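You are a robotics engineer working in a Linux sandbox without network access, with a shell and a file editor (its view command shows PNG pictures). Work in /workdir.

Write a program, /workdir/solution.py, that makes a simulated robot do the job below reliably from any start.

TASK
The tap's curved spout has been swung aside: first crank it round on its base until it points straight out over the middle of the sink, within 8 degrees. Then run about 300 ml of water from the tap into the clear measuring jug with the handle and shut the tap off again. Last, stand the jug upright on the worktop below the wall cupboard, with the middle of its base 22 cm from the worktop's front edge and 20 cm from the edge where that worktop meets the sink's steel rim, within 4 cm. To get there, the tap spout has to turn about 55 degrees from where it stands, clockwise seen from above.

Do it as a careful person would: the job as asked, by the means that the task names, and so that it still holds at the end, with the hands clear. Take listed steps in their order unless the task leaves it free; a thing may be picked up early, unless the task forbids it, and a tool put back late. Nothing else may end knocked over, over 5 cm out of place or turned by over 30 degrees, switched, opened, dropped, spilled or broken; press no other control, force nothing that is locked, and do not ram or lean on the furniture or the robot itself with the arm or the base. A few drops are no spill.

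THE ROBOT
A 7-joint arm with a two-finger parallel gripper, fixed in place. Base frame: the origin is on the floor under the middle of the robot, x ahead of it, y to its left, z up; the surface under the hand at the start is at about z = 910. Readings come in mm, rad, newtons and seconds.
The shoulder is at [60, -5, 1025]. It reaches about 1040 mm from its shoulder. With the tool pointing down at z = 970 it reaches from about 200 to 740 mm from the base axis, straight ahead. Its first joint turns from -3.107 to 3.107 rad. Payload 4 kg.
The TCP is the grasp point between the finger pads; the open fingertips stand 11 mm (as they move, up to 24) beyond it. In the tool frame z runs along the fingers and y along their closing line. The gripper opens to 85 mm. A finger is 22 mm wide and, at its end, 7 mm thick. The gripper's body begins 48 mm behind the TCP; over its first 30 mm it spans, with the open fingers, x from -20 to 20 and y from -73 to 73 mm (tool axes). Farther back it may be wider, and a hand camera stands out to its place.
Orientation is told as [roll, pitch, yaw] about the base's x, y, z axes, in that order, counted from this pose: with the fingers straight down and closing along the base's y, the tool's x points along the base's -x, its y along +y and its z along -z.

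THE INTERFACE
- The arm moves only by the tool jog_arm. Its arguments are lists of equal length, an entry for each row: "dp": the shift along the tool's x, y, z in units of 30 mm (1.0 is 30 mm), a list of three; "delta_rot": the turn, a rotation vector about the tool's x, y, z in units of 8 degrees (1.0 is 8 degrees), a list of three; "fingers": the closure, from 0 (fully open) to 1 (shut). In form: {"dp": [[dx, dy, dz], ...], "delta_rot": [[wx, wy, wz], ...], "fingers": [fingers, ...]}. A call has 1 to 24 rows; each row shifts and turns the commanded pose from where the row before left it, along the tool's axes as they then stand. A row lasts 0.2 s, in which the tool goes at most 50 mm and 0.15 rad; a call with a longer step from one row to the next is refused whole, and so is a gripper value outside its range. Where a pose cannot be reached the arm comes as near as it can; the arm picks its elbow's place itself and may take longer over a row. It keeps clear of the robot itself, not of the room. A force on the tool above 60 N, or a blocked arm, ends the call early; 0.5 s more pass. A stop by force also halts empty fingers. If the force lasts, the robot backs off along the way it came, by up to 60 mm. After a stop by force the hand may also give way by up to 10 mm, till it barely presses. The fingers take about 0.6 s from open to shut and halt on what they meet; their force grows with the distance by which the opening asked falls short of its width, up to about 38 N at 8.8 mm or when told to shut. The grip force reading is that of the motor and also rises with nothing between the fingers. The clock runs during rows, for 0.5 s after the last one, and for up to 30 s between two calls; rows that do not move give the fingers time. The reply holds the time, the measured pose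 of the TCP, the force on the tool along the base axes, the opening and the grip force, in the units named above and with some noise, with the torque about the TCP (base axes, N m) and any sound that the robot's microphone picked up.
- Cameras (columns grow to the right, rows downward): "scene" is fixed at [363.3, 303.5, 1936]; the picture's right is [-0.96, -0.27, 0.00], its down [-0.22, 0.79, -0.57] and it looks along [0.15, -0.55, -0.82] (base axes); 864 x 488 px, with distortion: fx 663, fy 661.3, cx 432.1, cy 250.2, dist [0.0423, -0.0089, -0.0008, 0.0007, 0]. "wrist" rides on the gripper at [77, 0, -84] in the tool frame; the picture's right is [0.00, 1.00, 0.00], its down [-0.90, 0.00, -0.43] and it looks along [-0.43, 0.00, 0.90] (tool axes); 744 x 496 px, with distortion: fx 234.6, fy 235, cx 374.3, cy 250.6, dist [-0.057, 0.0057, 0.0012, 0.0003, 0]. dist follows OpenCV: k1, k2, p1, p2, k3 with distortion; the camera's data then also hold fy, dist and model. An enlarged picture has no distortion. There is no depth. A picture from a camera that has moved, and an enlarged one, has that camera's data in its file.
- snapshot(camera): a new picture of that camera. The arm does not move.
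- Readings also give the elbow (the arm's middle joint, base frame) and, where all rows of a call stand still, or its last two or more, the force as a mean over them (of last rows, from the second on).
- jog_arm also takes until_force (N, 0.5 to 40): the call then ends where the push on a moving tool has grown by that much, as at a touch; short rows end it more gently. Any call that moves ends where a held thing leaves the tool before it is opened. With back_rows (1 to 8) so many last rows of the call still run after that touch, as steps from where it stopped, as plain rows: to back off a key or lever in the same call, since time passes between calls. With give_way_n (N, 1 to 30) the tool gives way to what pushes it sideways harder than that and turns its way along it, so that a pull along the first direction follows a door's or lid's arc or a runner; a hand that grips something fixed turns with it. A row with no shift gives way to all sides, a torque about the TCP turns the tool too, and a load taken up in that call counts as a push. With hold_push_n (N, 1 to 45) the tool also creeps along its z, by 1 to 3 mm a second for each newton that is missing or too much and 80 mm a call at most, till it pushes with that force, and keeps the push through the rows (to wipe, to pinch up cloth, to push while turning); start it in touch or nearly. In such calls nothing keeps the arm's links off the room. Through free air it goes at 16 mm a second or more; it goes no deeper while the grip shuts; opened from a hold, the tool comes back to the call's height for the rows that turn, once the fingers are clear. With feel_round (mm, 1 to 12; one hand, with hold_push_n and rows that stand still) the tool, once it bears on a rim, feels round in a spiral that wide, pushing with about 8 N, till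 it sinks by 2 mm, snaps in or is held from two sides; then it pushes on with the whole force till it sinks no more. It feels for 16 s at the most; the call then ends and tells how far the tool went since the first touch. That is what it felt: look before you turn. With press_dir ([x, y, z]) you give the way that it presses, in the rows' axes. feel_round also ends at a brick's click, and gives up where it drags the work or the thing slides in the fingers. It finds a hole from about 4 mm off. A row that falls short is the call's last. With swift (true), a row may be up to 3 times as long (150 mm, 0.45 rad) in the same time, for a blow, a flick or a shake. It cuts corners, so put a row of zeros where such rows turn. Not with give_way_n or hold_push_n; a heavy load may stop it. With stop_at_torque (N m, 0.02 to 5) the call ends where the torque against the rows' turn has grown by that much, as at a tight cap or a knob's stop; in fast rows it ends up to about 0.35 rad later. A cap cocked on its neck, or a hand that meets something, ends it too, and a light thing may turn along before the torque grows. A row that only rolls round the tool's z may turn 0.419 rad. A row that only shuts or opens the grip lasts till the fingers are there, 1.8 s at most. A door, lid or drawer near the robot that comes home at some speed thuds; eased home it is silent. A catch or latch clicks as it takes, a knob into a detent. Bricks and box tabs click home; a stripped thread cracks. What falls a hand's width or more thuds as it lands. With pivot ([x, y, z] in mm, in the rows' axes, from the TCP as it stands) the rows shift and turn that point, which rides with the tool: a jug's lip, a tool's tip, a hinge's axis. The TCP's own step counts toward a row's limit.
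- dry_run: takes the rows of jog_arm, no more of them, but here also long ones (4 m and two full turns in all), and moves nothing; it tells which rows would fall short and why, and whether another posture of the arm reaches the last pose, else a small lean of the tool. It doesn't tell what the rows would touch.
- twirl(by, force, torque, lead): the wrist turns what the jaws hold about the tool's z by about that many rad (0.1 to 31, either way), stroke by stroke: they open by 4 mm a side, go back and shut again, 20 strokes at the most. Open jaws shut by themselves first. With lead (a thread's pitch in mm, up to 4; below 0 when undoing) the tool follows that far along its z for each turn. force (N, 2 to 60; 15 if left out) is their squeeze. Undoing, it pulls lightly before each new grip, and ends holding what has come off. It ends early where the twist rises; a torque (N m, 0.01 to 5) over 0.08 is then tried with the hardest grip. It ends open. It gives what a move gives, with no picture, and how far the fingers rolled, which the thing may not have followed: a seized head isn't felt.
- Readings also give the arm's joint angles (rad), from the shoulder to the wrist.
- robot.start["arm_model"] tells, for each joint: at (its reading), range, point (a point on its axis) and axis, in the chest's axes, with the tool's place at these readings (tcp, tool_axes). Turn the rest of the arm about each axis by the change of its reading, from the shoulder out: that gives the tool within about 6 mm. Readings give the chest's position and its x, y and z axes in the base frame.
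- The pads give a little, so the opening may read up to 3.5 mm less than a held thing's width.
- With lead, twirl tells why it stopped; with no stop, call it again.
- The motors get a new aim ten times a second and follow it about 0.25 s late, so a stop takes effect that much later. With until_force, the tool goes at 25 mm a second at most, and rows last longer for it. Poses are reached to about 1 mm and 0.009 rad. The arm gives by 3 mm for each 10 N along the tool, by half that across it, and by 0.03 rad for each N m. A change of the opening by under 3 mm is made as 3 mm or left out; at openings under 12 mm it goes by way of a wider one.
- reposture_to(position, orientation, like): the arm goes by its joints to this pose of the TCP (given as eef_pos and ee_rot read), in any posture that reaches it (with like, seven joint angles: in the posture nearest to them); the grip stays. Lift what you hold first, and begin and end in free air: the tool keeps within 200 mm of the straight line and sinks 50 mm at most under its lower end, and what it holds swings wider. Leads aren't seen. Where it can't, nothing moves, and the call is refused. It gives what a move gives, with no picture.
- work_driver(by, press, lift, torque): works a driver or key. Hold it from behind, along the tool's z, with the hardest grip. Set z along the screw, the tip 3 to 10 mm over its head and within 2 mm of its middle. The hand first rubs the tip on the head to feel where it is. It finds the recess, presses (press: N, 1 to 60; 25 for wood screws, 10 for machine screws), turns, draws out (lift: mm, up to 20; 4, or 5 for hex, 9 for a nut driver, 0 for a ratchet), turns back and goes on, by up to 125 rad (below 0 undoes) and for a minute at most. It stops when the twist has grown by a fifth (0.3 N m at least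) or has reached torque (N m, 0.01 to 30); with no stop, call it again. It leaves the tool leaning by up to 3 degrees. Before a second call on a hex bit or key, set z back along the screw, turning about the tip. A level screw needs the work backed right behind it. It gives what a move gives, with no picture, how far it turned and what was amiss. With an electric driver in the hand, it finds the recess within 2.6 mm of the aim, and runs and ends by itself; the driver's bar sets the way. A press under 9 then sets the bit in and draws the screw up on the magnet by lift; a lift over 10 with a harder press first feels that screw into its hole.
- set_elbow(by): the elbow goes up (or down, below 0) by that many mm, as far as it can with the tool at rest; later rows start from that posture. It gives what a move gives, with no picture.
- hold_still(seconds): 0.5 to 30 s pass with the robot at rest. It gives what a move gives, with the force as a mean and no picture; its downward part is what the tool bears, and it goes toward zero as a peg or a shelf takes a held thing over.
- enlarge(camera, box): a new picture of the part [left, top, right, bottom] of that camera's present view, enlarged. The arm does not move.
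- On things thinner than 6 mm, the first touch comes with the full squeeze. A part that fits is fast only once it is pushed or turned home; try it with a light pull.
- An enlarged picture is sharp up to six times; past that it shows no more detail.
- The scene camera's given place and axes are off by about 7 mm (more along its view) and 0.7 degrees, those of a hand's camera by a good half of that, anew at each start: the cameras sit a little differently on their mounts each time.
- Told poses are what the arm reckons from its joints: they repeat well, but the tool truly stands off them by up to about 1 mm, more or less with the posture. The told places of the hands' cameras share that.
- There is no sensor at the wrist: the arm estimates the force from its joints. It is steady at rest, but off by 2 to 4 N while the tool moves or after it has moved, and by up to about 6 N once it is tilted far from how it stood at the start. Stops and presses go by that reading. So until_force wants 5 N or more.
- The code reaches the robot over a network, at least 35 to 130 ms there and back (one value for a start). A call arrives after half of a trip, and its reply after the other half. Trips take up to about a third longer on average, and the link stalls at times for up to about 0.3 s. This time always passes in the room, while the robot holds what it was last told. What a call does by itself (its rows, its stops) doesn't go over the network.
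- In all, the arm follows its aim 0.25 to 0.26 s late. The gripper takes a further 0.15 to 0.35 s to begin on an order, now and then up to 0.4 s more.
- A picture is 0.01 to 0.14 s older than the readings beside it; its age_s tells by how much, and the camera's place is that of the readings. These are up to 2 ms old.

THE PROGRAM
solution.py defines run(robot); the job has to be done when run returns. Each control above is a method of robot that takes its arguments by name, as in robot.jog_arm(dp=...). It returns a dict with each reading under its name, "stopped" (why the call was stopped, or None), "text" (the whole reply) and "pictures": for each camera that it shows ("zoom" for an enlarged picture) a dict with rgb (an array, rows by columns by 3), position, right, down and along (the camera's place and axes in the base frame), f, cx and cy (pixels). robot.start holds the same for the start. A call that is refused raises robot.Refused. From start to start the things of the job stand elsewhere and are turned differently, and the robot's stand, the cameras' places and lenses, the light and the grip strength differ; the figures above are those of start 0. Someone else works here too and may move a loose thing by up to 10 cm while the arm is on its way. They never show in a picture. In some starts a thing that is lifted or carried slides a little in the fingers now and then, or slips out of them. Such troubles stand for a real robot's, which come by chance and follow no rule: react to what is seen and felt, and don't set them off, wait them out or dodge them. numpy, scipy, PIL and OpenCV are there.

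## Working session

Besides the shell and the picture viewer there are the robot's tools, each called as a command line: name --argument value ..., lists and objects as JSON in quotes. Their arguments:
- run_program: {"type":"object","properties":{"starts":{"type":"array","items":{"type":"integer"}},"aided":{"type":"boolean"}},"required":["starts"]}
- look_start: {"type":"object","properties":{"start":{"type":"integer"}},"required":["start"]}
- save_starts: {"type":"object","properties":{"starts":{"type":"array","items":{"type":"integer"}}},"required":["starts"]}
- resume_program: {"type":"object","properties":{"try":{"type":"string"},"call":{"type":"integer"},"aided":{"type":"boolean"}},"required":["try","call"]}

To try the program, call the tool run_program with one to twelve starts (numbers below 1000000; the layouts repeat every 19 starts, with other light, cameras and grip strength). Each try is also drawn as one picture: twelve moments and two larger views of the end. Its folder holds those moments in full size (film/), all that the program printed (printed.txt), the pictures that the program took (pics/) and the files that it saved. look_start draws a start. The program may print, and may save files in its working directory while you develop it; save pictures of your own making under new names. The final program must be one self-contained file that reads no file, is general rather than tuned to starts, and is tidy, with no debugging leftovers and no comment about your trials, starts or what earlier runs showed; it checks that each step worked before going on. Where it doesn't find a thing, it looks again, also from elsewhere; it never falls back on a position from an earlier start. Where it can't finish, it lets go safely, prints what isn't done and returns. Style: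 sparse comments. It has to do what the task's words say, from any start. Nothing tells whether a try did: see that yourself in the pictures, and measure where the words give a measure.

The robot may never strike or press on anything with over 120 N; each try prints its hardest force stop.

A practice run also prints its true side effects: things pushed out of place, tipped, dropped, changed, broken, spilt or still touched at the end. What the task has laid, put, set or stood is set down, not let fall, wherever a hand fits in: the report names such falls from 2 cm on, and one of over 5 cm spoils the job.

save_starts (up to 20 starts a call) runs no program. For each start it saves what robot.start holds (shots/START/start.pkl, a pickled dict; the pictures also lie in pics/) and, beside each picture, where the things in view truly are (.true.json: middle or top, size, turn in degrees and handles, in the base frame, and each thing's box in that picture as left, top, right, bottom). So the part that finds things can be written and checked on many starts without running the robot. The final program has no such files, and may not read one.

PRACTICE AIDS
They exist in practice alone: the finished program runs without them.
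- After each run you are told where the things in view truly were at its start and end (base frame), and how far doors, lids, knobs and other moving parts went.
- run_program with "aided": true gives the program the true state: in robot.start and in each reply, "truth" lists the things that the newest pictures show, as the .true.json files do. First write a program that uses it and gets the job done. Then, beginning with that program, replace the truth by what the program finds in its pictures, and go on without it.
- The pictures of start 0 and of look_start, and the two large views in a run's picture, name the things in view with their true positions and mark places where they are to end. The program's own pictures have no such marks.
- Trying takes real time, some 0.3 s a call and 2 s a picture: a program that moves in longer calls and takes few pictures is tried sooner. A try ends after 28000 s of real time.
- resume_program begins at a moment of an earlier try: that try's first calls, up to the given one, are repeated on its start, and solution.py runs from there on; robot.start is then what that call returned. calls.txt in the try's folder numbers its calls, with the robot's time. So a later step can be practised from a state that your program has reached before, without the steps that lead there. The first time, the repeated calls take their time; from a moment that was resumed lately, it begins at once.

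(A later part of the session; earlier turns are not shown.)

run_program --starts '[19000,38001,57002,76003,95004,114005,133006,152007,171008,190009,209010,228011]'

```text
start 19000: the program ran to its end; ended at 218 s after 114 calls; force stops 0; side effects: none; picture: runs/030_start19000/film.png
truly, at the start (base frame, mm): tap spout middle [733.0, -144.0, 1182.0], turned to 55.0 degrees (shut 0.0, open 60.0); measuring jug middle [492.0, -425.0, 982.0], turned -53.0 degrees; right sink unit worktop top [538.0, -752.0, 910.0], turned -90.0 degrees
truly, at the end (base frame, mm): tap spout middle [700.0, -80.0, 1182.0], turned to 0.2 degrees (shut 0.0, open 60.0); measuring jug middle [450.0, -562.0, 982.0], turned -79.0 degrees; right sink unit worktop top [538.0, -752.0, 910.0], turned -90.0 degrees; soap pump middle [719.0, -540.0, 1104.0], slid to -0.0 (shut 0.0, open 13.0); soap pump collar middle [728.0, -540.0, 997.0], turned 90.0 degrees; tap lever middle [778.0, -140.0, 982.0], turned to 0.0 degrees (shut 0.0, open 40.0)
truly, parts that move: tap spout turns from 0 (shut) to 60 (open) degrees: 55 at the start, 0.2 to 55 on the way, 0.2 at the end; tap lever turns from 0 (shut) to 40 (open) degrees: -0 at the start, -0 to 0.1 on the way, 0 at the end; soap pump slides from 0 (shut) to 13 (open) mm: -0 at the start, -0 to -0 on the way, -0 at the end
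The jug holds 303 ml.
Done.

start 38001: the program ran to its end; ended at 212 s after 114 calls; force stops 0; side effects: none; picture: runs/030_start38001/film.png
truly, at the start (base frame, mm): tap spout middle [656.0, 452.0, 1182.0], turned to 55.0 degrees (shut 0.0, open 60.0); measuring jug middle [649.0, -53.0, 982.0], turned -75.0 degrees
truly, at the end (base frame, mm): tap spout middle [587.0, 474.0, 1182.0], turned to 0.1 degrees (shut 0.0, open 60.0); measuring jug middle [750.0, -42.0, 982.0], turned -41.0 degrees; right sink unit worktop top [948.0, -116.0, 910.0], turned -45.0 degrees; soap pump middle [926.0, 162.0, 1104.0], slid to -0.0 (shut 0.0, open 13.0); soap pump collar middle [932.0, 168.0, 997.0], turned 135.0 degrees; tap lever middle [684.0, 487.0, 982.0], turned to 0.0 degrees (shut 0.0, open 40.0)
truly, parts that move: tap spout turns from 0 (shut) to 60 (open) degrees: 55 at the start, 0.1 to 55 on the way, 0.1 at the end; tap lever turns from 0 (shut) to 40 (open) degrees: -0 at the start, -0 to 0.1 on the way, 0 at the end; soap pump slides from 0 (shut) to 13 (open) mm: -0 at the start, -0 to -0 on the way, -0 at the end
The jug holds 298 ml.
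Done.

start 57002: the program ran to its end; ended at 213 s after 114 calls; force stops 0; side effects: none; picture: runs/030_start57002/film.png
truly, at the start (base frame, mm): tap spout middle [733.0, -144.0, 1182.0], turned to 55.0 degrees (shut 0.0, open 60.0); measuring jug middle [382.0, -585.0, 982.0], turned -137.0 degrees; right sink unit worktop top [538.0, -752.0, 910.0], turned -90.0 degrees
truly, at the end (base frame, mm): tap spout middle [700.0, -82.0, 1182.0], turned to 2.0 degrees (shut 0.0, open 60.0); measuring jug middle [451.0, -561.0, 982.0], turned -110.0 degrees; right sink unit worktop top [538.0, -752.0, 910.0], turned -90.0 degrees; soap pump middle [719.0, -540.0, 1104.0], slid to -0.0 (shut 0.0, open 13.0); soap pump collar middle [728.0, -540.0, 997.0], turned 90.0 degrees; tap lever middle [778.0, -139.0, 982.0], turned to -0.0 degrees (shut 0.0, open 40.0)
truly, parts that move: tap spout turns from 0 (shut) to 60 (open) degrees: 55 at the start, 2 to 55.5 on the way, 2 at the end; tap lever turns from 0 (shut) to 40 (open) degrees: -0 at the start, -0 to -0 on the way, -0 at the end; soap pump slides from 0 (shut) to 13 (open) mm: -0 at the start, -0 to -0 on the way, -0 at the end
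The jug holds 298 ml.
Done.

start 76003: the program ran to its end; ended at 222 s after 125 calls; force stops 0; side effects: none; picture: runs/030_start76003/film.png
truly, at the start (base frame, mm): tap spout middle [733.0, -144.0, 1182.0], turned to 55.0 degrees (shut 0.0, open 60.0); measuring jug middle [317.0, -598.0, 982.0], turned 35.0 degrees; right sink unit worktop top [538.0, -752.0, 910.0], turned -90.0 degrees
truly, at the end (base frame, mm): tap spout middle [700.0, -80.0, 1182.0], turned to 0.0 degrees (shut 0.0, open 60.0); measuring jug middle [451.0, -540.0, 982.0], turned 98.0 degrees; right sink unit worktop top [538.0, -752.0, 910.0], turned -90.0 degrees; soap pump middle [719.0, -540.0, 1104.0], slid to -0.0 (shut 0.0, open 13.0); soap pump collar middle [728.0, -540.0, 997.0], turned 90.0 degrees; tap lever middle [778.0, -139.0, 982.0], turned to -0.0 degrees (shut 0.0, open 40.0)
truly, parts that move: tap spout turns from 0 (shut) to 60 (open) degrees: 55 at the start, -0 to 55 on the way, 0 at the end; tap lever turns from 0 (shut) to 40 (open) degrees: -0 at the start, -0 to 0.1 on the way, -0 at the end; soap pump slides from 0 (shut) to 13 (open) mm: -0 at the start, -0 to -0 on the way, -0 at the end
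The jug holds 301 ml.
Done.

start 95004: the program ran to its end; ended at 213 s after 114 calls; force stops 0; side effects: none; picture: runs/030_start95004/film.png
truly, at the start (base frame, mm): tap spout middle [656.0, 452.0, 1182.0], turned to 55.0 degrees (shut 0.0, open 60.0); measuring jug middle [770.0, 128.0, 982.0], turned 50.0 degrees; right sink unit worktop top [948.0, -116.0, 910.0], turned -45.0 degrees
truly, at the end (base frame, mm): tap spout middle [587.0, 474.0, 1182.0], turned to -0.1 degrees (shut 0.0, open 60.0); measuring jug middle [758.0, -29.0, 982.0], turned 20.0 degrees; right sink unit worktop top [948.0, -116.0, 910.0], turned -45.0 degrees; soap pump middle [926.0, 162.0, 1104.0], slid to -0.0 (shut 0.0, open 13.0); tap lever middle [684.0, 487.0, 982.0], turned to 0.0 degrees (shut 0.0, open 40.0); soap pump collar middle [932.0, 168.0, 997.0], turned 135.0 degrees
truly, parts that move: tap spout turns from 0 (shut) to 60 (open) degrees: 55 at the start, -0.1 to 55 on the way, -0.1 at the end; tap lever turns from 0 (shut) to 40 (open) degrees: -0 at the start, -0 to 0.1 on the way, 0 at the end; soap pump slides from 0 (shut) to 13 (open) mm: -0 at the start, -0 to -0 on the way, -0 at the end
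The jug holds 300 ml.
Done.

start 114005: the program ran to its end; ended at 203 s after 114 calls; force stops 0; side effects: none; picture: runs/030_start114005/film.png
truly, at the start (base frame, mm): tap spout middle [783.0, -144.0, 1182.0], turned to 55.0 degrees (shut 0.0, open 60.0); measuring jug middle [534.0, -604.0, 982.0], turned -100.0 degrees
truly, at the end (base frame, mm): tap spout middle [750.0, -81.0, 1182.0], turned to 0.8 degrees (shut 0.0, open 60.0); measuring jug middle [496.0, -563.0, 982.0], turned -90.0 degrees; right sink unit worktop top [588.0, -752.0, 910.0], turned -90.0 degrees; soap pump middle [769.0, -540.0, 1104.0], slid to -0.0 (shut 0.0, open 13.0); soap pump collar middle [778.0, -540.0, 997.0], turned 90.0 degrees; tap lever middle [828.0, -139.0, 982.0], turned to 0.0 degrees (shut 0.0, open 40.0)
truly, parts that move: tap spout turns from 0 (shut) to 60 (open) degrees: 55 at the start, 0.8 to 55 on the way, 0.8 at the end; tap lever turns from 0 (shut) to 40 (open) degrees: -0 at the start, -0 to 0.1 on the way, 0 at the end; soap pump slides from 0 (shut) to 13 (open) mm: -0 at the start, -0 to -0 on the way, -0 at the end
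The jug holds 300 ml.
Done.

start 133006: the program ran to its end; ended at 211 s after 120 calls; force stops 0; side effects: none; picture: runs/030_start133006/film.png
truly, at the start (base frame, mm): tap spout middle [726.0, 452.0, 1182.0], turned to 55.0 degrees (shut 0.0, open 60.0); measuring jug middle [811.0, -19.0, 982.0], turned 31.0 degrees; right sink unit worktop top [1019.0, -116.0, 910.0], turned -45.0 degrees
truly, at the end (base frame, mm): tap spout middle [658.0, 473.0, 1182.0], turned to 0.4 degrees (shut 0.0, open 60.0); measuring jug middle [833.0, -41.0, 982.0], turned 3.0 degrees; right sink unit worktop top [1019.0, -116.0, 910.0], turned -45.0 degrees; soap pump middle [996.0, 162.0, 1104.0], slid to -0.0 (shut 0.0, open 13.0); soap pump collar middle [1003.0, 168.0, 997.0], turned 135.0 degrees; tap lever middle [755.0, 487.0, 982.0], turned to -0.0 degrees (shut 0.0, open 40.0)
truly, parts that move: tap spout turns from 0 (shut) to 60 (open) degrees: 55 at the start, 0.4 to 55 on the way, 0.4 at the end; tap lever turns from 0 (shut) to 40 (open) degrees: -0 at the start, -0 to 0.1 on the way, -0 at the end; soap pump slides from 0 (shut) to 13 (open) mm: -0 at the start, -0 to -0 on the way, -0 at the end
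The jug holds 305 ml.
Done.

start 152007: the program ran to its end; ended at 215 s after 116 calls; force stops 0; side effects: none; picture: runs/030_start152007/film.png
truly, at the start (base frame, mm): tap spout middle [691.0, 417.0, 1182.0], turned to 55.0 degrees (shut 0.0, open 60.0); measuring jug middle [711.0, -142.0, 982.0], turned -98.0 degrees; right sink unit worktop top [983.0, -152.0, 910.0], turned -45.0 degrees; dish brush middle [83.0, 564.0, 930.0], turned -145.0 degrees
truly, at the end (base frame, mm): tap spout middle [622.0, 439.0, 1182.0], turned to -0.4 degrees (shut 0.0, open 60.0); measuring jug middle [781.0, -83.0, 982.0], turned -75.0 degrees; right sink unit worktop top [983.0, -152.0, 910.0], turned -45.0 degrees; soap pump middle [961.0, 126.0, 1104.0], slid to -0.0 (shut 0.0, open 13.0); soap pump collar middle [967.0, 133.0, 997.0], turned 135.0 degrees; tap lever middle [720.0, 451.0, 982.0], turned to 0.0 degrees (shut 0.0, open 40.0)
truly, parts that move: tap spout turns from 0 (shut) to 60 (open) degrees: 55 at the start, -0.4 to 55 on the way, -0.4 at the end; tap lever turns from 0 (shut) to 40 (open) degrees: -0 at the start, -0 to 0.1 on the way, 0 at the end; soap pump slides from 0 (shut) to 13 (open) mm: -0 at the start, -0 to -0 on the way, -0 at the end; top sink unit drawer slides from 0 (shut) to 475 (open) mm: 0 at the start, 0 to 0 on the way, 0 at the end
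The jug holds 302 ml.
Done.

start 171008: the program ran to its end; ended at 201 s after 114 calls; force stops 0; side effects: none; picture: runs/030_start171008/film.png
truly, at the start (base frame, mm): tap spout middle [733.0, -144.0, 1182.0], turned to 55.0 degrees (shut 0.0, open 60.0); measuring jug middle [490.0, -507.0, 982.0], turned 18.0 degrees; right sink unit worktop top [538.0, -752.0, 910.0], turned -90.0 degrees
truly, at the end (base frame, mm): tap spout middle [700.0, -80.0, 1182.0], turned to 0.3 degrees (shut 0.0, open 60.0); measuring jug middle [463.0, -553.0, 982.0], turned -14.0 degrees; right sink unit worktop top [538.0, -752.0, 910.0], turned -90.0 degrees; soap pump middle [719.0, -540.0, 1104.0], slid to -0.0 (shut 0.0, open 13.0); soap pump collar middle [728.0, -540.0, 997.0], turned 90.0 degrees; tap lever middle [778.0, -139.0, 982.0], turned to 0.0 degrees (shut 0.0, open 40.0)
truly, parts that move: tap spout turns from 0 (shut) to 60 (open) degrees: 55 at the start, 0.2 to 55 on the way, 0.3 at the end; tap lever turns from 0 (shut) to 40 (open) degrees: -0 at the start, -0 to 0.1 on the way, 0 at the end; soap pump slides from 0 (shut) to 13 (open) mm: -0 at the start, -0 to -0 on the way, -0 at the end; top sink unit drawer slides from 0 (shut) to 475 (open) mm: 0 at the start, 0 to 0 on the way, 0 at the end
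The jug holds 305 ml.
Done.

start 190009: the program ran to its end; ended at 212 s after 114 calls; force stops 0; side effects: none; picture: runs/030_start190009/film.png
truly, at the start (base frame, mm): tap spout middle [656.0, 452.0, 1182.0], turned to 55.0 degrees (shut 0.0, open 60.0); measuring jug middle [794.0, 79.0, 982.0], turned 47.0 degrees; right sink unit worktop top [948.0, -116.0, 910.0], turned -45.0 degrees
truly, at the end (base frame, mm): tap spout middle [587.0, 474.0, 1182.0], turned to 0.2 degrees (shut 0.0, open 60.0); measuring jug middle [755.0, -29.0, 982.0], turned 33.0 degrees; right sink unit worktop top [948.0, -116.0, 910.0], turned -45.0 degrees; soap pump middle [926.0, 162.0, 1104.0], slid to -0.0 (shut 0.0, open 13.0); soap pump collar middle [932.0, 168.0, 997.0], turned 135.0 degrees; tap lever middle [684.0, 487.0, 982.0], turned to 0.0 degrees (shut 0.0, open 40.0)
truly, parts that move: tap spout turns from 0 (shut) to 60 (open) degrees: 55 at the start, 0.2 to 55 on the way, 0.2 at the end; tap lever turns from 0 (shut) to 40 (open) degrees: -0 at the start, -0 to 0.1 on the way, 0 at the end; soap pump slides from 0 (shut) to 13 (open) mm: -0 at the start, -0 to -0 on the way, -0 at the end
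The jug holds 295 ml.
Done.

start 209010: the program ran to its end; ended at 210 s after 114 calls; force stops 0; side effects: none; picture: runs/030_start209010/film.png
truly, at the start (base frame, mm): tap spout middle [733.0, -94.0, 1182.0], turned to 55.0 degrees (shut 0.0, open 60.0); measuring jug middle [451.0, -439.0, 982.0], turned 65.0 degrees; right sink unit worktop top [538.0, -702.0, 910.0], turned -90.0 degrees
truly, at the end (base frame, mm): tap spout middle [700.0, -30.0, 1182.0], turned to 0.2 degrees (shut 0.0, open 60.0); measuring jug middle [452.0, -485.0, 982.0], turned 80.0 degrees; right sink unit worktop top [538.0, -702.0, 910.0], turned -90.0 degrees; soap pump middle [719.0, -490.0, 1104.0], slid to -0.0 (shut 0.0, open 13.0); soap pump collar middle [728.0, -490.0, 997.0], turned 90.0 degrees; tap lever middle [778.0, -89.0, 982.0], turned to 0.0 degrees (shut 0.0, open 40.0)
truly, parts that move: tap spout turns from 0 (shut) to 60 (open) degrees: 55 at the start, 0.2 to 55 on the way, 0.2 at the end; tap lever turns from 0 (shut) to 40 (open) degrees: -0 at the start, -0 to -0 on the way, 0 at the end; soap pump slides from 0 (shut) to 13 (open) mm: -0 at the start, -0 to -0 on the way, -0 at the end
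The jug holds 298 ml.
Done.

start 228011: the program ran to its end; ended at 208 s after 114 calls; force stops 0; side effects: none; picture: runs/030_start228011/film.png
truly, at the start (base frame, mm): tap spout middle [733.0, -94.0, 1182.0], turned to 55.0 degrees (shut 0.0, open 60.0); measuring jug middle [564.0, -449.0, 982.0], turned -169.0 degrees; right sink unit worktop top [538.0, -702.0, 910.0], turned -90.0 degrees
truly, at the end (base frame, mm): tap spout middle [700.0, -31.0, 1182.0], turned to 0.6 degrees (shut 0.0, open 60.0); measuring jug middle [437.0, -490.0, 982.0], turned 137.0 degrees; right sink unit worktop top [538.0, -702.0, 910.0], turned -90.0 degrees; soap pump middle [719.0, -490.0, 1104.0], slid to -0.0 (shut 0.0, open 13.0); soap pump collar middle [728.0, -490.0, 997.0], turned 90.0 degrees; tap lever middle [778.0, -90.0, 982.0], turned to 0.0 degrees (shut 0.0, open 40.0)
truly, parts that move: tap spout turns from 0 (shut) to 60 (open) degrees: 55 at the start, 0.5 to 55.2 on the way, 0.6 at the end; tap lever turns from 0 (shut) to 40 (open) degrees: -0 at the start, -0 to -0 on the way, 0 at the end; soap pump slides from 0 (shut) to 13 (open) mm: -0 at the start, -0 to -0 on the way, -0 at the end; top sink unit drawer slides from 0 (shut) to 475 (open) mm: 0 at the start, 0 to 0 on the way, 0 at the end
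The jug holds 300 ml.
Done.
```

```bash
cd /workdir/dev; cat > chk.py <<'E'
import numpy as np,sys
def chk(rows):
    for s,jx,jy,yaw,wx,wy,wt in rows:
        a=np.radians(wt+90); R=np.array([[np.cos(a),-np.sin(a)],[np.sin(a),np.cos(a)]])
        goal=np.array([wx,wy])+R@[-88,202]; y=np.radians(yaw); c=np.array([jx,jy])
        print(s,'base off %.0f mm (box middle %.0f)'%(np.linalg.norm(c-14.5*np.array([np.cos(y),np.sin(y)])-goal),np.linalg.norm(c-goal)))
if __name__=='__main__': chk([(19000,450,-562,-79,538,-752,-90),(38001,750,-42,-41,948,-116,-45),(57002,451,-561,-110,538,-752,-90),(76003,451,-540,98,538,-752,-90),(95004,758,-29,20,948,-116,-45),(114005,496,-563,-90,588,-752,-90),(133006,833,-41,3,1019,-116,-45),(152007,781,-83,-75,983,-152,-45),(171008,463,-553,-14,538,-752,-90),(190009,755,-29,33,948,-116,-45),(209010,452,-485,80,538,-702,-90),(228011,437,-490,137,538,-702,-90)])
E
python3 chk.py; cp ../solution.py final_v1.py; ls ../runs/030_start38001/film
```

```text
19000 base off 4 mm (box middle 12)
38001 base off 5 mm (box middle 10)
57002 base off 7 mm (box middle 11)
76003 base off 5 mm (box middle 10)
95004 base off 2 mm (box middle 16)
114005 base off 4 mm (box middle 14)
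133006 base off 8 mm (box middle 20)
152007 base off 2 mm (box middle 12)
171008 base off 1 mm (box middle 13)
190009 base off 2 mm (box middle 14)
209010 base off 1 mm (box middle 15)
228011 base off 2 mm (box middle 16)
00_0s.png
01_24s.png
02_38s.png
03_54s.png
04_67s.png
05_84s.png
06_98s.png
07_117s.png
08_136s.png
09_164s.png
10_184s.png
11_212s.png
```

View /workdir/runs/030_start38001/film.png

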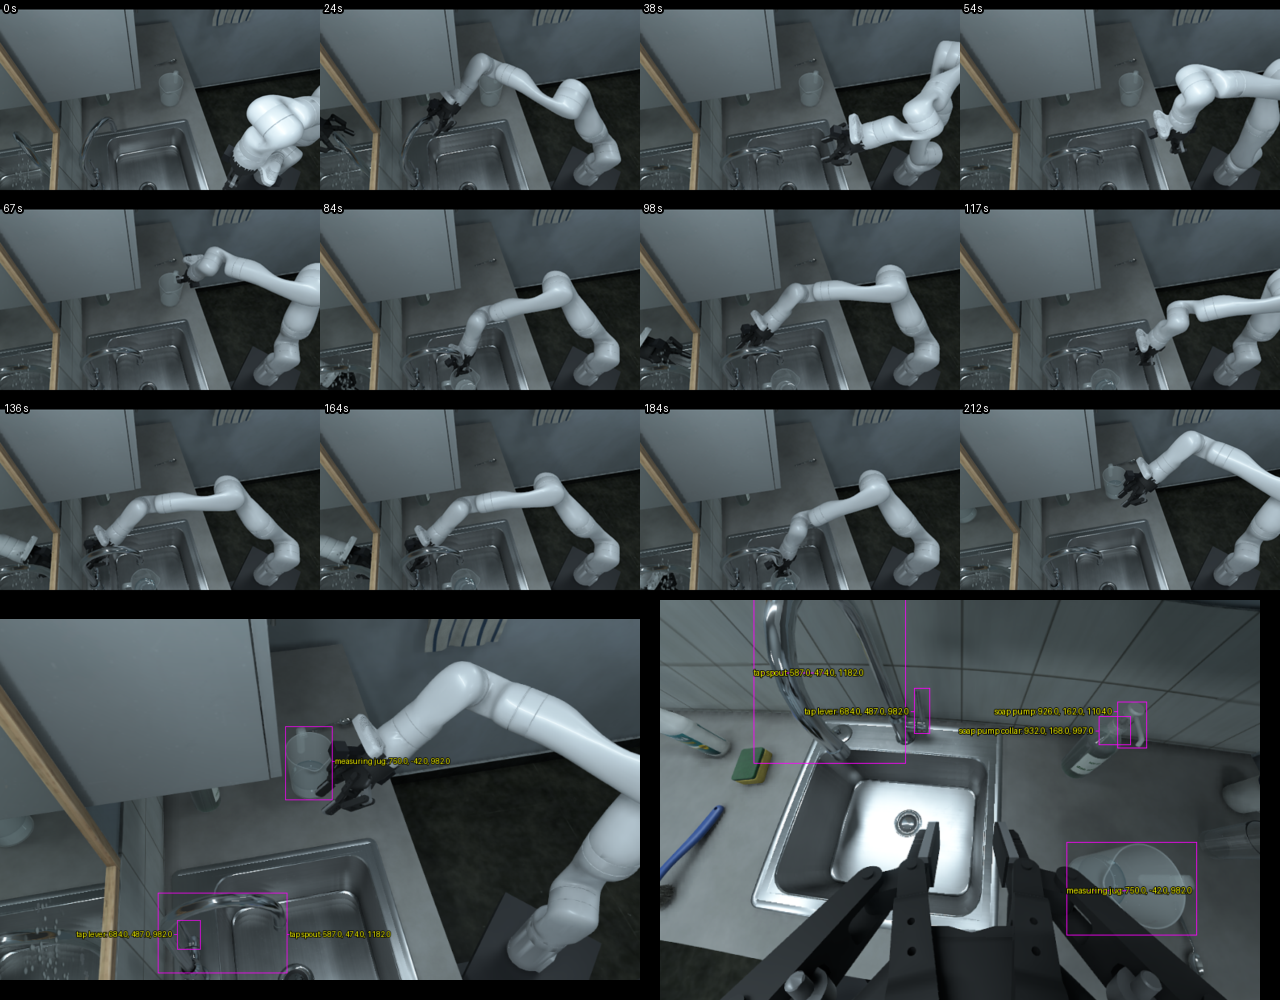

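run_program --starts '[247012,266013,285014,304015,323016,342017,361018,412345,523456,634567,745678,856789]'

```text
start 247012: the program ran to its end; ended at 216 s after 114 calls; force stops 0; side effects: none; picture: runs/031_start247012/film.png
truly, at the start (base frame, mm): tap spout middle [733.0, -144.0, 1182.0], turned to 55.0 degrees (shut 0.0, open 60.0); measuring jug middle [504.0, -592.0, 982.0], turned -49.0 degrees; right sink unit worktop top [538.0, -752.0, 910.0], turned -90.0 degrees
truly, at the end (base frame, mm): tap spout middle [700.0, -81.0, 1182.0], turned to 1.2 degrees (shut 0.0, open 60.0); measuring jug middle [459.0, -558.0, 982.0], turned -30.0 degrees; right sink unit worktop top [538.0, -752.0, 910.0], turned -90.0 degrees; soap pump middle [719.0, -540.0, 1104.0], slid to -0.0 (shut 0.0, open 13.0); soap pump collar middle [728.0, -540.0, 997.0], turned 90.0 degrees; tap lever middle [778.0, -139.0, 982.0], turned to 0.0 degrees (shut 0.0, open 40.0)
truly, parts that move: tap spout turns from 0 (shut) to 60 (open) degrees: 55 at the start, 1.2 to 55.1 on the way, 1.2 at the end; tap lever turns from 0 (shut) to 40 (open) degrees: -0 at the start, -0 to 0.1 on the way, 0 at the end; soap pump slides from 0 (shut) to 13 (open) mm: -0 at the start, -0 to -0 on the way, -0 at the end
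The jug holds 305 ml.
Done.

start 266013: the program ran to its end; ended at 225 s after 114 calls; force stops 0; side effects: none; picture: runs/031_start266013/film.png
truly, at the start (base frame, mm): tap spout middle [691.0, 488.0, 1182.0], turned to 55.0 degrees (shut 0.0, open 60.0); measuring jug middle [765.0, 66.0, 982.0], turned -174.0 degrees; right sink unit worktop top [983.0, -81.0, 910.0], turned -45.0 degrees
truly, at the end (base frame, mm): tap spout middle [622.0, 509.0, 1182.0], turned to -0.2 degrees (shut 0.0, open 60.0); measuring jug middle [758.0, 0.0, 982.0], turned -179.0 degrees; right sink unit worktop top [983.0, -81.0, 910.0], turned -45.0 degrees; soap pump middle [961.0, 197.0, 1104.0], slid to -0.0 (shut 0.0, open 13.0); soap pump collar middle [967.0, 204.0, 997.0], turned 135.0 degrees; tap lever middle [720.0, 522.0, 982.0], turned to 0.0 degrees (shut 0.0, open 40.0)
truly, parts that move: tap spout turns from 0 (shut) to 60 (open) degrees: 55 at the start, -0.2 to 55 on the way, -0.2 at the end; tap lever turns from 0 (shut) to 40 (open) degrees: -0 at the start, -0 to 0.1 on the way, 0 at the end; soap pump slides from 0 (shut) to 13 (open) mm: -0 at the start, -0 to -0 on the way, -0 at the end
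The jug holds 305 ml.
Done.

start 285014: the program ran to its end; ended at 221 s after 118 calls; force stops 0; side effects: none; picture: runs/031_start285014/film.png
truly, at the start (base frame, mm): tap spout middle [733.0, -144.0, 1182.0], turned to 55.0 degrees (shut 0.0, open 60.0); measuring jug middle [309.0, -493.0, 982.0], turned 43.0 degrees; right sink unit worktop top [538.0, -752.0, 910.0], turned -90.0 degrees
truly, at the end (base frame, mm): tap spout middle [700.0, -80.0, 1182.0], turned to 0.3 degrees (shut 0.0, open 60.0); measuring jug middle [455.0, -537.0, 982.0], turned 68.0 degrees; right sink unit worktop top [538.0, -752.0, 910.0], turned -90.0 degrees; soap pump middle [719.0, -540.0, 1104.0], slid to -0.0 (shut 0.0, open 13.0); soap pump collar middle [728.0, -540.0, 997.0], turned 90.0 degrees; tap lever middle [778.0, -139.0, 982.0], turned to 0.0 degrees (shut 0.0, open 40.0)
truly, parts that move: tap spout turns from 0 (shut) to 60 (open) degrees: 55 at the start, 0.3 to 55.2 on the way, 0.3 at the end; tap lever turns from 0 (shut) to 40 (open) degrees: -0 at the start, -0 to -0 on the way, 0 at the end; soap pump slides from 0 (shut) to 13 (open) mm: -0 at the start, -0 to -0 on the way, -0 at the end; top sink unit drawer slides from 0 (shut) to 475 (open) mm: 0 at the start, 0 to 0 on the way, 0 at the end
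The jug holds 296 ml.
Done.

start 304015: the program ran to its end; ended at 209 s after 114 calls; force stops 0; side effects: none; picture: runs/031_start304015/film.png
truly, at the start (base frame, mm): tap spout middle [656.0, 452.0, 1182.0], turned to 55.0 degrees (shut 0.0, open 60.0); measuring jug middle [631.0, 31.0, 982.0], turned 35.0 degrees; right sink unit worktop top [948.0, -116.0, 910.0], turned -45.0 degrees
truly, at the end (base frame, mm): tap spout middle [587.0, 473.0, 1182.0], turned to 0.4 degrees (shut 0.0, open 60.0); measuring jug middle [766.0, -38.0, 982.0], turned 13.0 degrees; right sink unit worktop top [948.0, -116.0, 910.0], turned -45.0 degrees; soap pump middle [926.0, 162.0, 1104.0], slid to -0.0 (shut 0.0, open 13.0); soap pump collar middle [932.0, 168.0, 997.0], turned 135.0 degrees; tap lever middle [684.0, 487.0, 982.0], turned to 0.0 degrees (shut 0.0, open 40.0)
truly, parts that move: tap spout turns from 0 (shut) to 60 (open) degrees: 55 at the start, 0.4 to 55 on the way, 0.4 at the end; tap lever turns from 0 (shut) to 40 (open) degrees: -0 at the start, -0 to -0 on the way, 0 at the end; soap pump slides from 0 (shut) to 13 (open) mm: -0 at the start, -0 to -0 on the way, -0 at the end
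The jug holds 303 ml.
Done.

start 323016: the program ran to its end; ended at 211 s after 114 calls; force stops 0; side effects: none; picture: runs/031_start323016/film.png
truly, at the start (base frame, mm): tap spout middle [691.0, 488.0, 1182.0], turned to 55.0 degrees (shut 0.0, open 60.0); measuring jug middle [775.0, 5.0, 982.0], turned 33.0 degrees; right sink unit worktop top [983.0, -81.0, 910.0], turned -45.0 degrees
truly, at the end (base frame, mm): tap spout middle [622.0, 510.0, 1182.0], turned to -0.7 degrees (shut 0.0, open 60.0); measuring jug middle [787.0, 3.0, 982.0], turned 19.0 degrees; right sink unit worktop top [983.0, -81.0, 910.0], turned -45.0 degrees; soap pump middle [961.0, 197.0, 1104.0], slid to -0.0 (shut 0.0, open 13.0); soap pump collar middle [967.0, 204.0, 997.0], turned 135.0 degrees; tap lever middle [720.0, 522.0, 982.0], turned to 0.0 degrees (shut 0.0, open 40.0)
truly, parts that move: tap spout turns from 0 (shut) to 60 (open) degrees: 55 at the start, -0.7 to 55 on the way, -0.7 at the end; tap lever turns from 0 (shut) to 40 (open) degrees: -0 at the start, -0 to 0.3 on the way, 0 at the end; soap pump slides from 0 (shut) to 13 (open) mm: -0 at the start, -0 to -0 on the way, -0 at the end
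The jug holds 299 ml.
Done.

start 342017: the program ran to its end; ended at 227 s after 118 calls; force stops 0; side effects: none; picture: runs/031_start342017/film.png
truly, at the start (base frame, mm): tap spout middle [783.0, 56.0, 1182.0], turned to 55.0 degrees (shut 0.0, open 60.0); measuring jug middle [610.0, -491.0, 982.0], turned -12.0 degrees; right sink unit worktop top [588.0, -552.0, 910.0], turned -90.0 degrees
truly, at the end (base frame, mm): tap spout middle [750.0, 120.0, 1182.0], turned to 0.3 degrees (shut 0.0, open 60.0); measuring jug middle [508.0, -346.0, 982.0], turned -6.0 degrees; right sink unit worktop top [588.0, -552.0, 910.0], turned -90.0 degrees; soap pump middle [769.0, -340.0, 1104.0], slid to -0.0 (shut 0.0, open 13.0); soap pump collar middle [778.0, -340.0, 997.0], turned 90.0 degrees; tap lever middle [828.0, 61.0, 982.0], turned to 0.0 degrees (shut 0.0, open 40.0)
truly, parts that move: tap spout turns from 0 (shut) to 60 (open) degrees: 55 at the start, 0.3 to 55 on the way, 0.3 at the end; tap lever turns from 0 (shut) to 40 (open) degrees: -0 at the start, -0 to 0.1 on the way, 0 at the end; soap pump slides from 0 (shut) to 13 (open) mm: -0 at the start, -0 to -0 on the way, -0 at the end
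The jug holds 306 ml.
Done.

start 361018: the program ran to its end; ended at 210 s after 114 calls; force stops 0; side effects: none; picture: runs/031_start361018/film.png
truly, at the start (base frame, mm): tap spout middle [656.0, 452.0, 1182.0], turned to 55.0 degrees (shut 0.0, open 60.0); measuring jug middle [636.0, -74.0, 982.0], turned 43.0 degrees; right sink unit worktop top [948.0, -116.0, 910.0], turned -45.0 degrees
truly, at the end (base frame, mm): tap spout middle [587.0, 474.0, 1182.0], turned to -0.2 degrees (shut 0.0, open 60.0); measuring jug middle [751.0, -45.0, 982.0], turned -41.0 degrees; right sink unit worktop top [948.0, -116.0, 910.0], turned -45.0 degrees; soap pump middle [926.0, 162.0, 1104.0], slid to -0.0 (shut 0.0, open 13.0); soap pump collar middle [932.0, 168.0, 997.0], turned 135.0 degrees; tap lever middle [684.0, 487.0, 982.0], turned to -0.0 degrees (shut 0.0, open 40.0)
truly, parts that move: tap spout turns from 0 (shut) to 60 (open) degrees: 55 at the start, -0.2 to 55.5 on the way, -0.2 at the end; tap lever turns from 0 (shut) to 40 (open) degrees: -0 at the start, -0 to -0 on the way, -0 at the end; soap pump slides from 0 (shut) to 13 (open) mm: -0 at the start, -0 to -0 on the way, -0 at the end
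The jug holds 299 ml.
Done.

start 412345: the program ran to its end; ended at 212 s after 114 calls; force stops 0; side effects: none; picture: runs/031_start412345/film.png
truly, at the start (base frame, mm): tap spout middle [691.0, 417.0, 1182.0], turned to 55.0 degrees (shut 0.0, open 60.0); measuring jug middle [711.0, -142.0, 982.0], turned -98.0 degrees; right sink unit worktop top [983.0, -152.0, 910.0], turned -45.0 degrees
truly, at the end (base frame, mm): tap spout middle [623.0, 438.0, 1182.0], turned to 0.4 degrees (shut 0.0, open 60.0); measuring jug middle [784.0, -90.0, 982.0], turned -82.0 degrees; right sink unit worktop top [983.0, -152.0, 910.0], turned -45.0 degrees; soap pump middle [961.0, 126.0, 1104.0], slid to -0.0 (shut 0.0, open 13.0); soap pump collar middle [967.0, 133.0, 997.0], turned 135.0 degrees; tap lever middle [720.0, 451.0, 982.0], turned to 0.0 degrees (shut 0.0, open 40.0)
truly, parts that move: tap spout turns from 0 (shut) to 60 (open) degrees: 55 at the start, 0.4 to 55 on the way, 0.4 at the end; tap lever turns from 0 (shut) to 40 (open) degrees: -0 at the start, -0 to 0.2 on the way, 0 at the end; soap pump slides from 0 (shut) to 13 (open) mm: -0 at the start, -0 to -0 on the way, -0 at the end
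The jug holds 299 ml.
Done.

start 523456: the program ran to its end; ended at 218 s after 124 calls; force stops 0; side effects: none; picture: runs/031_start523456/film.png
truly, at the start (base frame, mm): tap spout middle [726.0, 452.0, 1182.0], turned to 55.0 degrees (shut 0.0, open 60.0); measuring jug middle [811.0, -19.0, 982.0], turned 31.0 degrees; right sink unit worktop top [1019.0, -116.0, 910.0], turned -45.0 degrees
truly, at the end (base frame, mm): tap spout middle [659.0, 473.0, 1182.0], turned to 1.3 degrees (shut 0.0, open 60.0); measuring jug middle [827.0, -36.0, 982.0], turned 6.0 degrees; right sink unit worktop top [1019.0, -116.0, 910.0], turned -45.0 degrees; soap pump middle [996.0, 162.0, 1104.0], slid to -0.0 (shut 0.0, open 13.0); soap pump collar middle [1003.0, 168.0, 997.0], turned 135.0 degrees; tap lever middle [755.0, 487.0, 982.0], turned to 0.0 degrees (shut 0.0, open 40.0)
truly, parts that move: tap spout turns from 0 (shut) to 60 (open) degrees: 55 at the start, 1.3 to 55.2 on the way, 1.3 at the end; tap lever turns from 0 (shut) to 40 (open) degrees: -0 at the start, -0 to 0.1 on the way, 0 at the end; soap pump slides from 0 (shut) to 13 (open) mm: -0 at the start, -0 to -0 on the way, -0 at the end; top sink unit drawer slides from 0 (shut) to 475 (open) mm: 0 at the start, 0 to 0 on the way, 0 at the end
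The jug holds 299 ml.
Done.

start 634567: the program ran to its end; ended at 204 s after 114 calls; force stops 0; side effects: none; picture: runs/031_start634567/film.png
truly, at the start (base frame, mm): tap spout middle [783.0, -144.0, 1182.0], turned to 55.0 degrees (shut 0.0, open 60.0); measuring jug middle [534.0, -604.0, 982.0], turned -100.0 degrees; right sink unit worktop top [588.0, -752.0, 910.0], turned -90.0 degrees
truly, at the end (base frame, mm): tap spout middle [750.0, -80.0, 1182.0], turned to 0.4 degrees (shut 0.0, open 60.0); measuring jug middle [497.0, -562.0, 982.0], turned -91.0 degrees; right sink unit worktop top [588.0, -752.0, 910.0], turned -90.0 degrees; soap pump middle [769.0, -540.0, 1104.0], slid to -0.0 (shut 0.0, open 13.0); soap pump collar middle [778.0, -540.0, 997.0], turned 90.0 degrees; tap lever middle [828.0, -139.0, 982.0], turned to -0.0 degrees (shut 0.0, open 40.0)
truly, parts that move: tap spout turns from 0 (shut) to 60 (open) degrees: 55 at the start, 0.4 to 55 on the way, 0.4 at the end; tap lever turns from 0 (shut) to 40 (open) degrees: -0 at the start, -0 to -0 on the way, -0 at the end; soap pump slides from 0 (shut) to 13 (open) mm: -0 at the start, -0 to -0 on the way, -0 at the end
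The jug holds 301 ml.
Done.

start 745678: the program ran to its end; ended at 223 s after 120 calls; force stops 0; side effects: none; picture: runs/031_start745678/film.png
truly, at the start (base frame, mm): tap spout middle [656.0, 452.0, 1182.0], turned to 55.0 degrees (shut 0.0, open 60.0); measuring jug middle [770.0, 128.0, 982.0], turned 50.0 degrees; right sink unit worktop top [948.0, -116.0, 910.0], turned -45.0 degrees
truly, at the end (base frame, mm): tap spout middle [587.0, 474.0, 1182.0], turned to 0.1 degrees (shut 0.0, open 60.0); measuring jug middle [757.0, -29.0, 982.0], turned 26.0 degrees; right sink unit worktop top [948.0, -116.0, 910.0], turned -45.0 degrees; soap pump middle [926.0, 162.0, 1104.0], slid to -0.0 (shut 0.0, open 13.0); soap pump collar middle [932.0, 168.0, 997.0], turned 135.0 degrees; tap lever middle [684.0, 487.0, 982.0], turned to -0.0 degrees (shut 0.0, open 40.0)
truly, parts that move: tap spout turns from 0 (shut) to 60 (open) degrees: 55 at the start, 0.1 to 55 on the way, 0.1 at the end; tap lever turns from 0 (shut) to 40 (open) degrees: -0 at the start, -0 to 0.1 on the way, -0 at the end; soap pump slides from 0 (shut) to 13 (open) mm: -0 at the start, -0 to -0 on the way, -0 at the end
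The jug holds 294 ml.
Done.

start 856789: the program ran to its end; ended at 274 s after 152 calls; force stops 0; side effects: none; picture: runs/031_start856789/film.png
truly, at the start (base frame, mm): tap spout middle [733.0, -144.0, 1182.0], turned to 55.0 degrees (shut 0.0, open 60.0); measuring jug middle [317.0, -598.0, 982.0], turned 35.0 degrees; right sink unit worktop top [538.0, -752.0, 910.0], turned -90.0 degrees
truly, at the end (base frame, mm): tap spout middle [700.0, -80.0, 1182.0], turned to 0.5 degrees (shut 0.0, open 60.0); measuring jug middle [459.0, -540.0, 982.0], turned 58.0 degrees; right sink unit worktop top [538.0, -752.0, 910.0], turned -90.0 degrees; soap pump middle [719.0, -540.0, 1104.0], slid to -0.0 (shut 0.0, open 13.0); soap pump collar middle [728.0, -540.0, 997.0], turned 90.0 degrees; tap lever middle [778.0, -139.0, 982.0], turned to -0.0 degrees (shut 0.0, open 40.0)
truly, parts that move: tap spout turns from 0 (shut) to 60 (open) degrees: 55 at the start, 0.4 to 55 on the way, 0.5 at the end; tap lever turns from 0 (shut) to 40 (open) degrees: -0 at the start, -0 to 0.1 on the way, -0 at the end; soap pump slides from 0 (shut) to 13 (open) mm: -0 at the start, -0 to -0 on the way, -0 at the end; top sink unit drawer slides from 0 (shut) to 475 (open) mm: 0 at the start, 0 to 0 on the way, 0 at the end
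The jug holds 309 ml.
Done.
```

```bash
cd /workdir/dev; python3 - <<'E'
from chk import chk
chk([(247012,459,-558,-30,538,-752,-90),(266013,758,0,-179,983,-81,-45),(285014,455,-537,68,538,-752,-90),(304015,766,-38,13,948,-116,-45),(323016,787,3,19,983,-81,-45),(342017,508,-346,-6,588,-552,-90),(361018,751,-45,-41,948,-116,-45),(412345,784,-90,-82,983,-152,-45),(523456,827,-36,6,1019,-116,-45),(634567,497,-562,-91,588,-752,-90),(745678,757,-29,26,948,-116,-45),(856789,459,-540,58,538,-752,-90)])
E
sed -n 30,70p ../runs/031_start856789/calls.txt | cut -c1-170; cmp ../solution.py final_v1.py && echo same
```

```text
247012 base off 4 mm (box middle 12)
266013 base off 5 mm (box middle 20)
285014 base off 1 mm (box middle 14)
304015 base off 11 mm (box middle 23)
323016 base off 5 mm (box middle 10)
342017 base off 8 mm (box middle 9)
361018 base off 3 mm (box middle 13)
412345 base off 6 mm (box middle 20)
523456 base off 3 mm (box middle 13)
634567 base off 4 mm (box middle 12)
745678 base off 1 mm (box middle 15)
856789 base off 3 mm (box middle 13)
30 67.5 s jog_arm
31 68.9 s jog_arm
32 70.1 s jog_arm
33 70.2 s snapshot
34 75.7 s jog_arm
35 75.8 s snapshot
36 78.3 s jog_arm
37 78.4 s snapshot
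38 80.0 s jog_arm
39 84.4 s jog_arm
40 85.7 s jog_arm
41 87.5 s jog_arm
42 89.0 s jog_arm
43 89.0 s snapshot
44 91.7 s jog_arm
45 91.7 s snapshot
46 92.3 s enlarge
47 93.5 s jog_arm
48 99.0 s jog_arm
49 101.9 s jog_arm
50 103.5 s set_elbow
51 110.8 s reposture_to
52 113.7 s jog_arm
53 113.8 s snapshot
54 116.5 s jog_arm
55 116.5 s snapshot
56 119.6 s jog_arm
57 121.0 s jog_arm
58 122.0 s jog_arm
59 122.0 s snapshot
60 123.8 s jog_arm
61 123.8 s snapshot
62 125.1 s jog_arm
63 127.8 s jog_arm
64 129.0 s jog_arm
65 131.0 s jog_arm
66 134.9 s jog_arm
67 135.0 s snapshot
68 135.6 s enlarge
69 136.6 s jog_arm
70 140.2 s jog_arm
same
```

```bash
cd /workdir/dev; python3 - <<'E'
# Count from the pictures how often the jug was gripped, and where it was seen to be moved by someone else
import glob,json,cv2,numpy as np,os
for d in sorted(glob.glob('../runs/03[01]_*')):
    calls=[l.split() for l in open(d+'/calls.txt') if l[0].isdigit()]
    seq=''.join({'jog_arm':'j','snapshot':'s','enlarge':'Z','set_elbow':'e','reposture_to':'r'}.get(c[-1],'?') for c in calls)
    if len(calls)!=114: print(d.split('start')[1],len(calls),seq)
    elif '19000' in d: print('plain',len(calls),seq)
E
```

```text
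133006 120 rsjsjsjjjjjjjjsjsjsZjjjerjsjsZjjsjsjjjsjsjsjsjjjjjsZjjjjjjjjjsZjsZjjjjjjjjjsZjsZjjjjjjjjjsZjsZjjsjsjjjsjsjsjsjjjjjsZjsjs
152007 116 jsrsjsjsjjjjjjjjsjsjsZjjjerjsjsjjjsjsjsjsjjjjjsZjjjjjjjjjsZjsZjjjjjjjjjsZjsZjjjjjjjjjsZjsZjjsjsjjjsjsjsjsjjjjjsZjsjs
plain 114 rsjsjsjjjjjjjjjerjsjsjsZjjsjsjjjsjsjsjsjjjjjsZjjjjjjjjjsZjsZjjjjjjjjjsZjsZjjjjjjjjjsZjsZjjsjsjjjsjsjsjsjjjjjsZjsjs
plain 114 rsjsjsjjjjjjjjsjsjsZjjjerjsjsjjjsjsjsjsjjjjjsZjjjjjjjjjsZjsZjjjjjjjjjsZjsZjjjjjjjjjsZjsZjjsjsjjjsjsjsjsjjjjjsZjsjs
76003 125 rsjsjsjjjjjjjjjerjsjsjsZjjsjsjjjsZjjsjsjjjsjjsjsjsjjjjjsZjjjjjjjjjsZjsZjjjjjjjjjsZjsZjjjjjjjjjsZjsZjjsjsjjjsjsjsjsjjjjjsZjsjs
285014 118 rsjsjsjjjjjjjjjerjsjsjsZjjsjsjjjsjsjsjsjjjjjsjsZjjjjjjjjjsjsZjsZjjjjjjjjjsZjsZjjjjjjjjjsZjsZjjsjsjjjsjsjsjsjjjjjsZjsjs
342017 118 rsjsjsjjjerjjjjjjjsjsjsZjjjerjsjsjjjsjsjsjsjjjjjsZjjjjjjjjjsZjsZjjjjjjjjjsZjsZjjjjjjjjjsZjsZjjsjsjjjsjsjsjsjjjjjsZjsjs
523456 124 rsjsjsjjjjjjjjsjsjsZjjjerjsjsjjjsZjjsjsjjjsjsjsjsjjjjjsZjjjjjjjjjsZjsZjjjjjjjjjsZjsZjjjjjjjjjsZjsZjjsjsjjjsjsjsjsjjjjjsZjsjs
745678 120 rsjsjsjjjjjjjjsjsjsZjjjerjsjsZjjsjsjjjsjsjsjsjjjjjsZjjjjjjjjjsZjsZjjjjjjjjjsZjsZjjjjjjjjjsZjsZjjsjsjjjsjsjsjsjjjjjsZjsjs
856789 152 rsjsjsjjjjjjjjjerjsjsjsZjjsjsjjjsjsjsjjjjjsjsZjjjerjsjsjjjsjsjjjjjsZjjjjjjjjjsZjsZjjjjjjjjjsZjsZjjjjjjjjjsZjsZjjsjsjjjsjjjjjsZjjsjsjjjsjsjsjsjjjjjsZjsjs
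```

```bash
cd /workdir/dev; python3 - <<'E'
import cv2,numpy as np,glob
d='../runs/031_start856789/'
calls=[l.split() for l in open(d+'calls.txt') if l[0].isdigit()]
print([c[0] for c in calls if c[-1]=='snapshot'], sorted(f[-13:-10] for f in glob.glob(d+'pics/*_wrist.png')))
ims=[]
for n in (33,35,37,120,135,137):
    im=cv2.imread(d+'pics/%03d_wrist.png'%n)
    if im is None: im=np.zeros((496,744,3),np.uint8)
    im=im[60:440,122:622].copy(); cv2.putText(im,str(n),(5,20),0,.7,(0,255,255),2); ims.append(im)
cv2.imwrite('../view/a.png',np.vstack([np.hstack(ims[:3]),np.hstack(ims[3:])]))
E
```

```text
['2', '4', '6', '19', '21', '23', '27', '29', '33', '35', '37', '43', '45', '53', '55', '59', '61', '67', '78', '81', '92', '95', '106', '109', '113', '115', '119', '125', '129', '131', '135', '137', '139', '141', '147', '150', '152'] ['000', '003', '005', '007', '025', '028', '030', '035', '038', '043', '046', '048', '055', '058', '068', '070', '075', '077', '085', '098', '102', '115', '118', '131', '135', '139', '141', '146', '152', '157', '159', '163', '165', '168', '170', '177', '180', '182'][ WARN:0@0.014] global loadsave.cpp:275 findDecoder imread_('../runs/031_start856789/pics/033_wrist.png'): can't open/read file: check file path/integrity
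[ WARN:0@0.032] global loadsave.cpp:275 findDecoder imread_('../runs/031_start856789/pics/037_wrist.png'): can't open/read file: check file path/integrity
[ WARN:0@0.032] global loadsave.cpp:275 findDecoder imread_('../runs/031_start856789/pics/120_wrist.png'): can't open/read file: check file path/integrity
[ WARN:0@0.049] global loadsave.cpp:275 findDecoder imread_('../runs/031_start856789/pics/137_wrist.png'): can't open/read file: check file path/integrity
```

```bash
cd /workdir/dev; python3 - <<'E'
import cv2,numpy as np
d='../runs/031_start856789/'
ims=[]
for n in (43,46,48,146,163,165):
    im=cv2.imread(d+'pics/%03d_wrist.png'%n)[100:480,122:622].copy(); cv2.putText(im,str(n),(5,20),0,.7,(0,255,255),2); ims.append(im)
cv2.imwrite('../view/a.png',np.vstack([np.hstack(ims[:3]),np.hstack(ims[3:])]))
E
grep -n -i "trial\|start [0-9]\|debug\|truth\|pickle\|open(" ../solution.py; grep -n "print(" ../solution.py; grep -c "#" ../solution.py
```

```text
936:        print('The jug holds %.0f ml.' % volume)
948:            print('The hand could not be drawn back: %s' % error)
966:        print('Stopped: %s' % error)
968:    print('Not done: %s.' % '; '.join(to_do) if to_do else 'Done.')
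13
```

View /workdir/view/a.png

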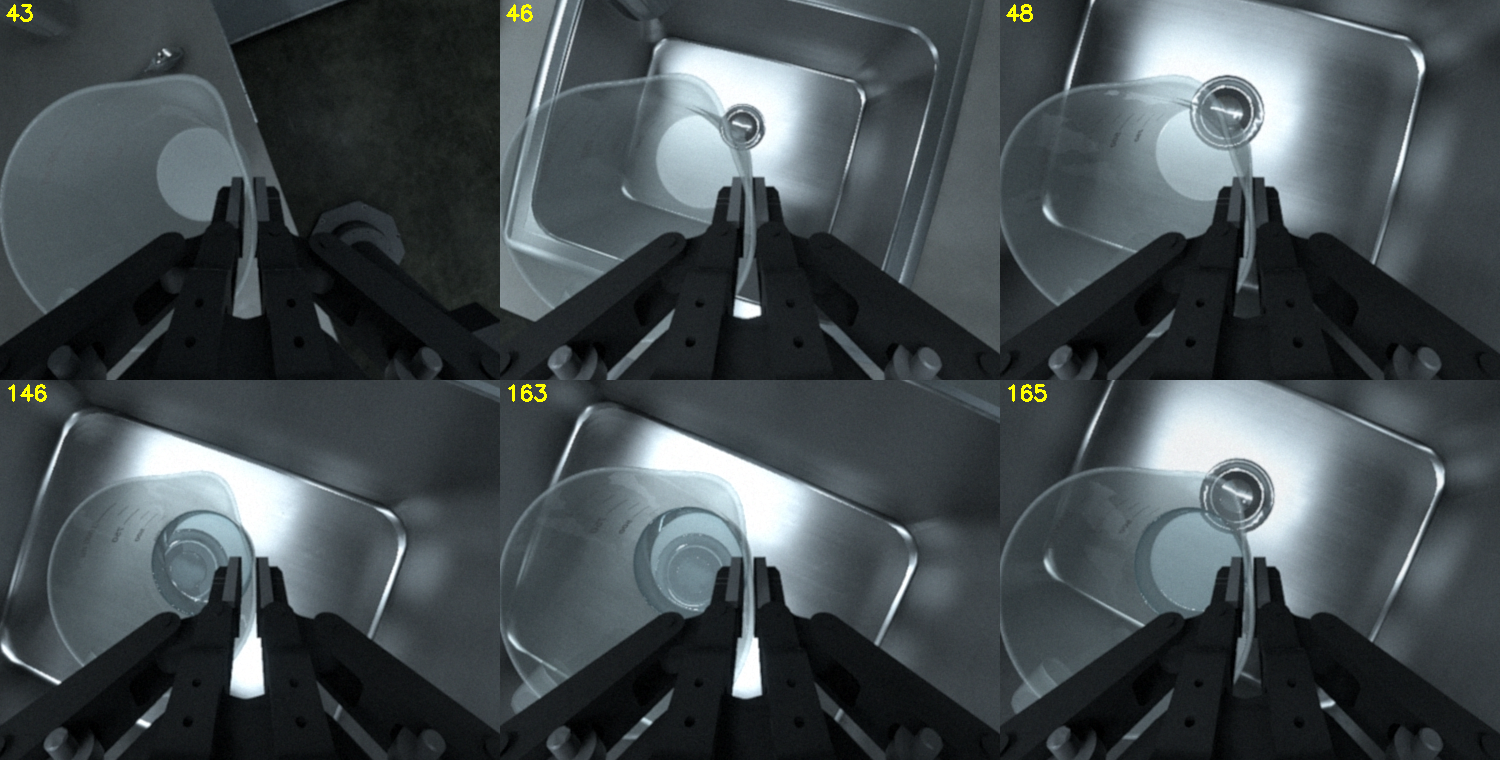

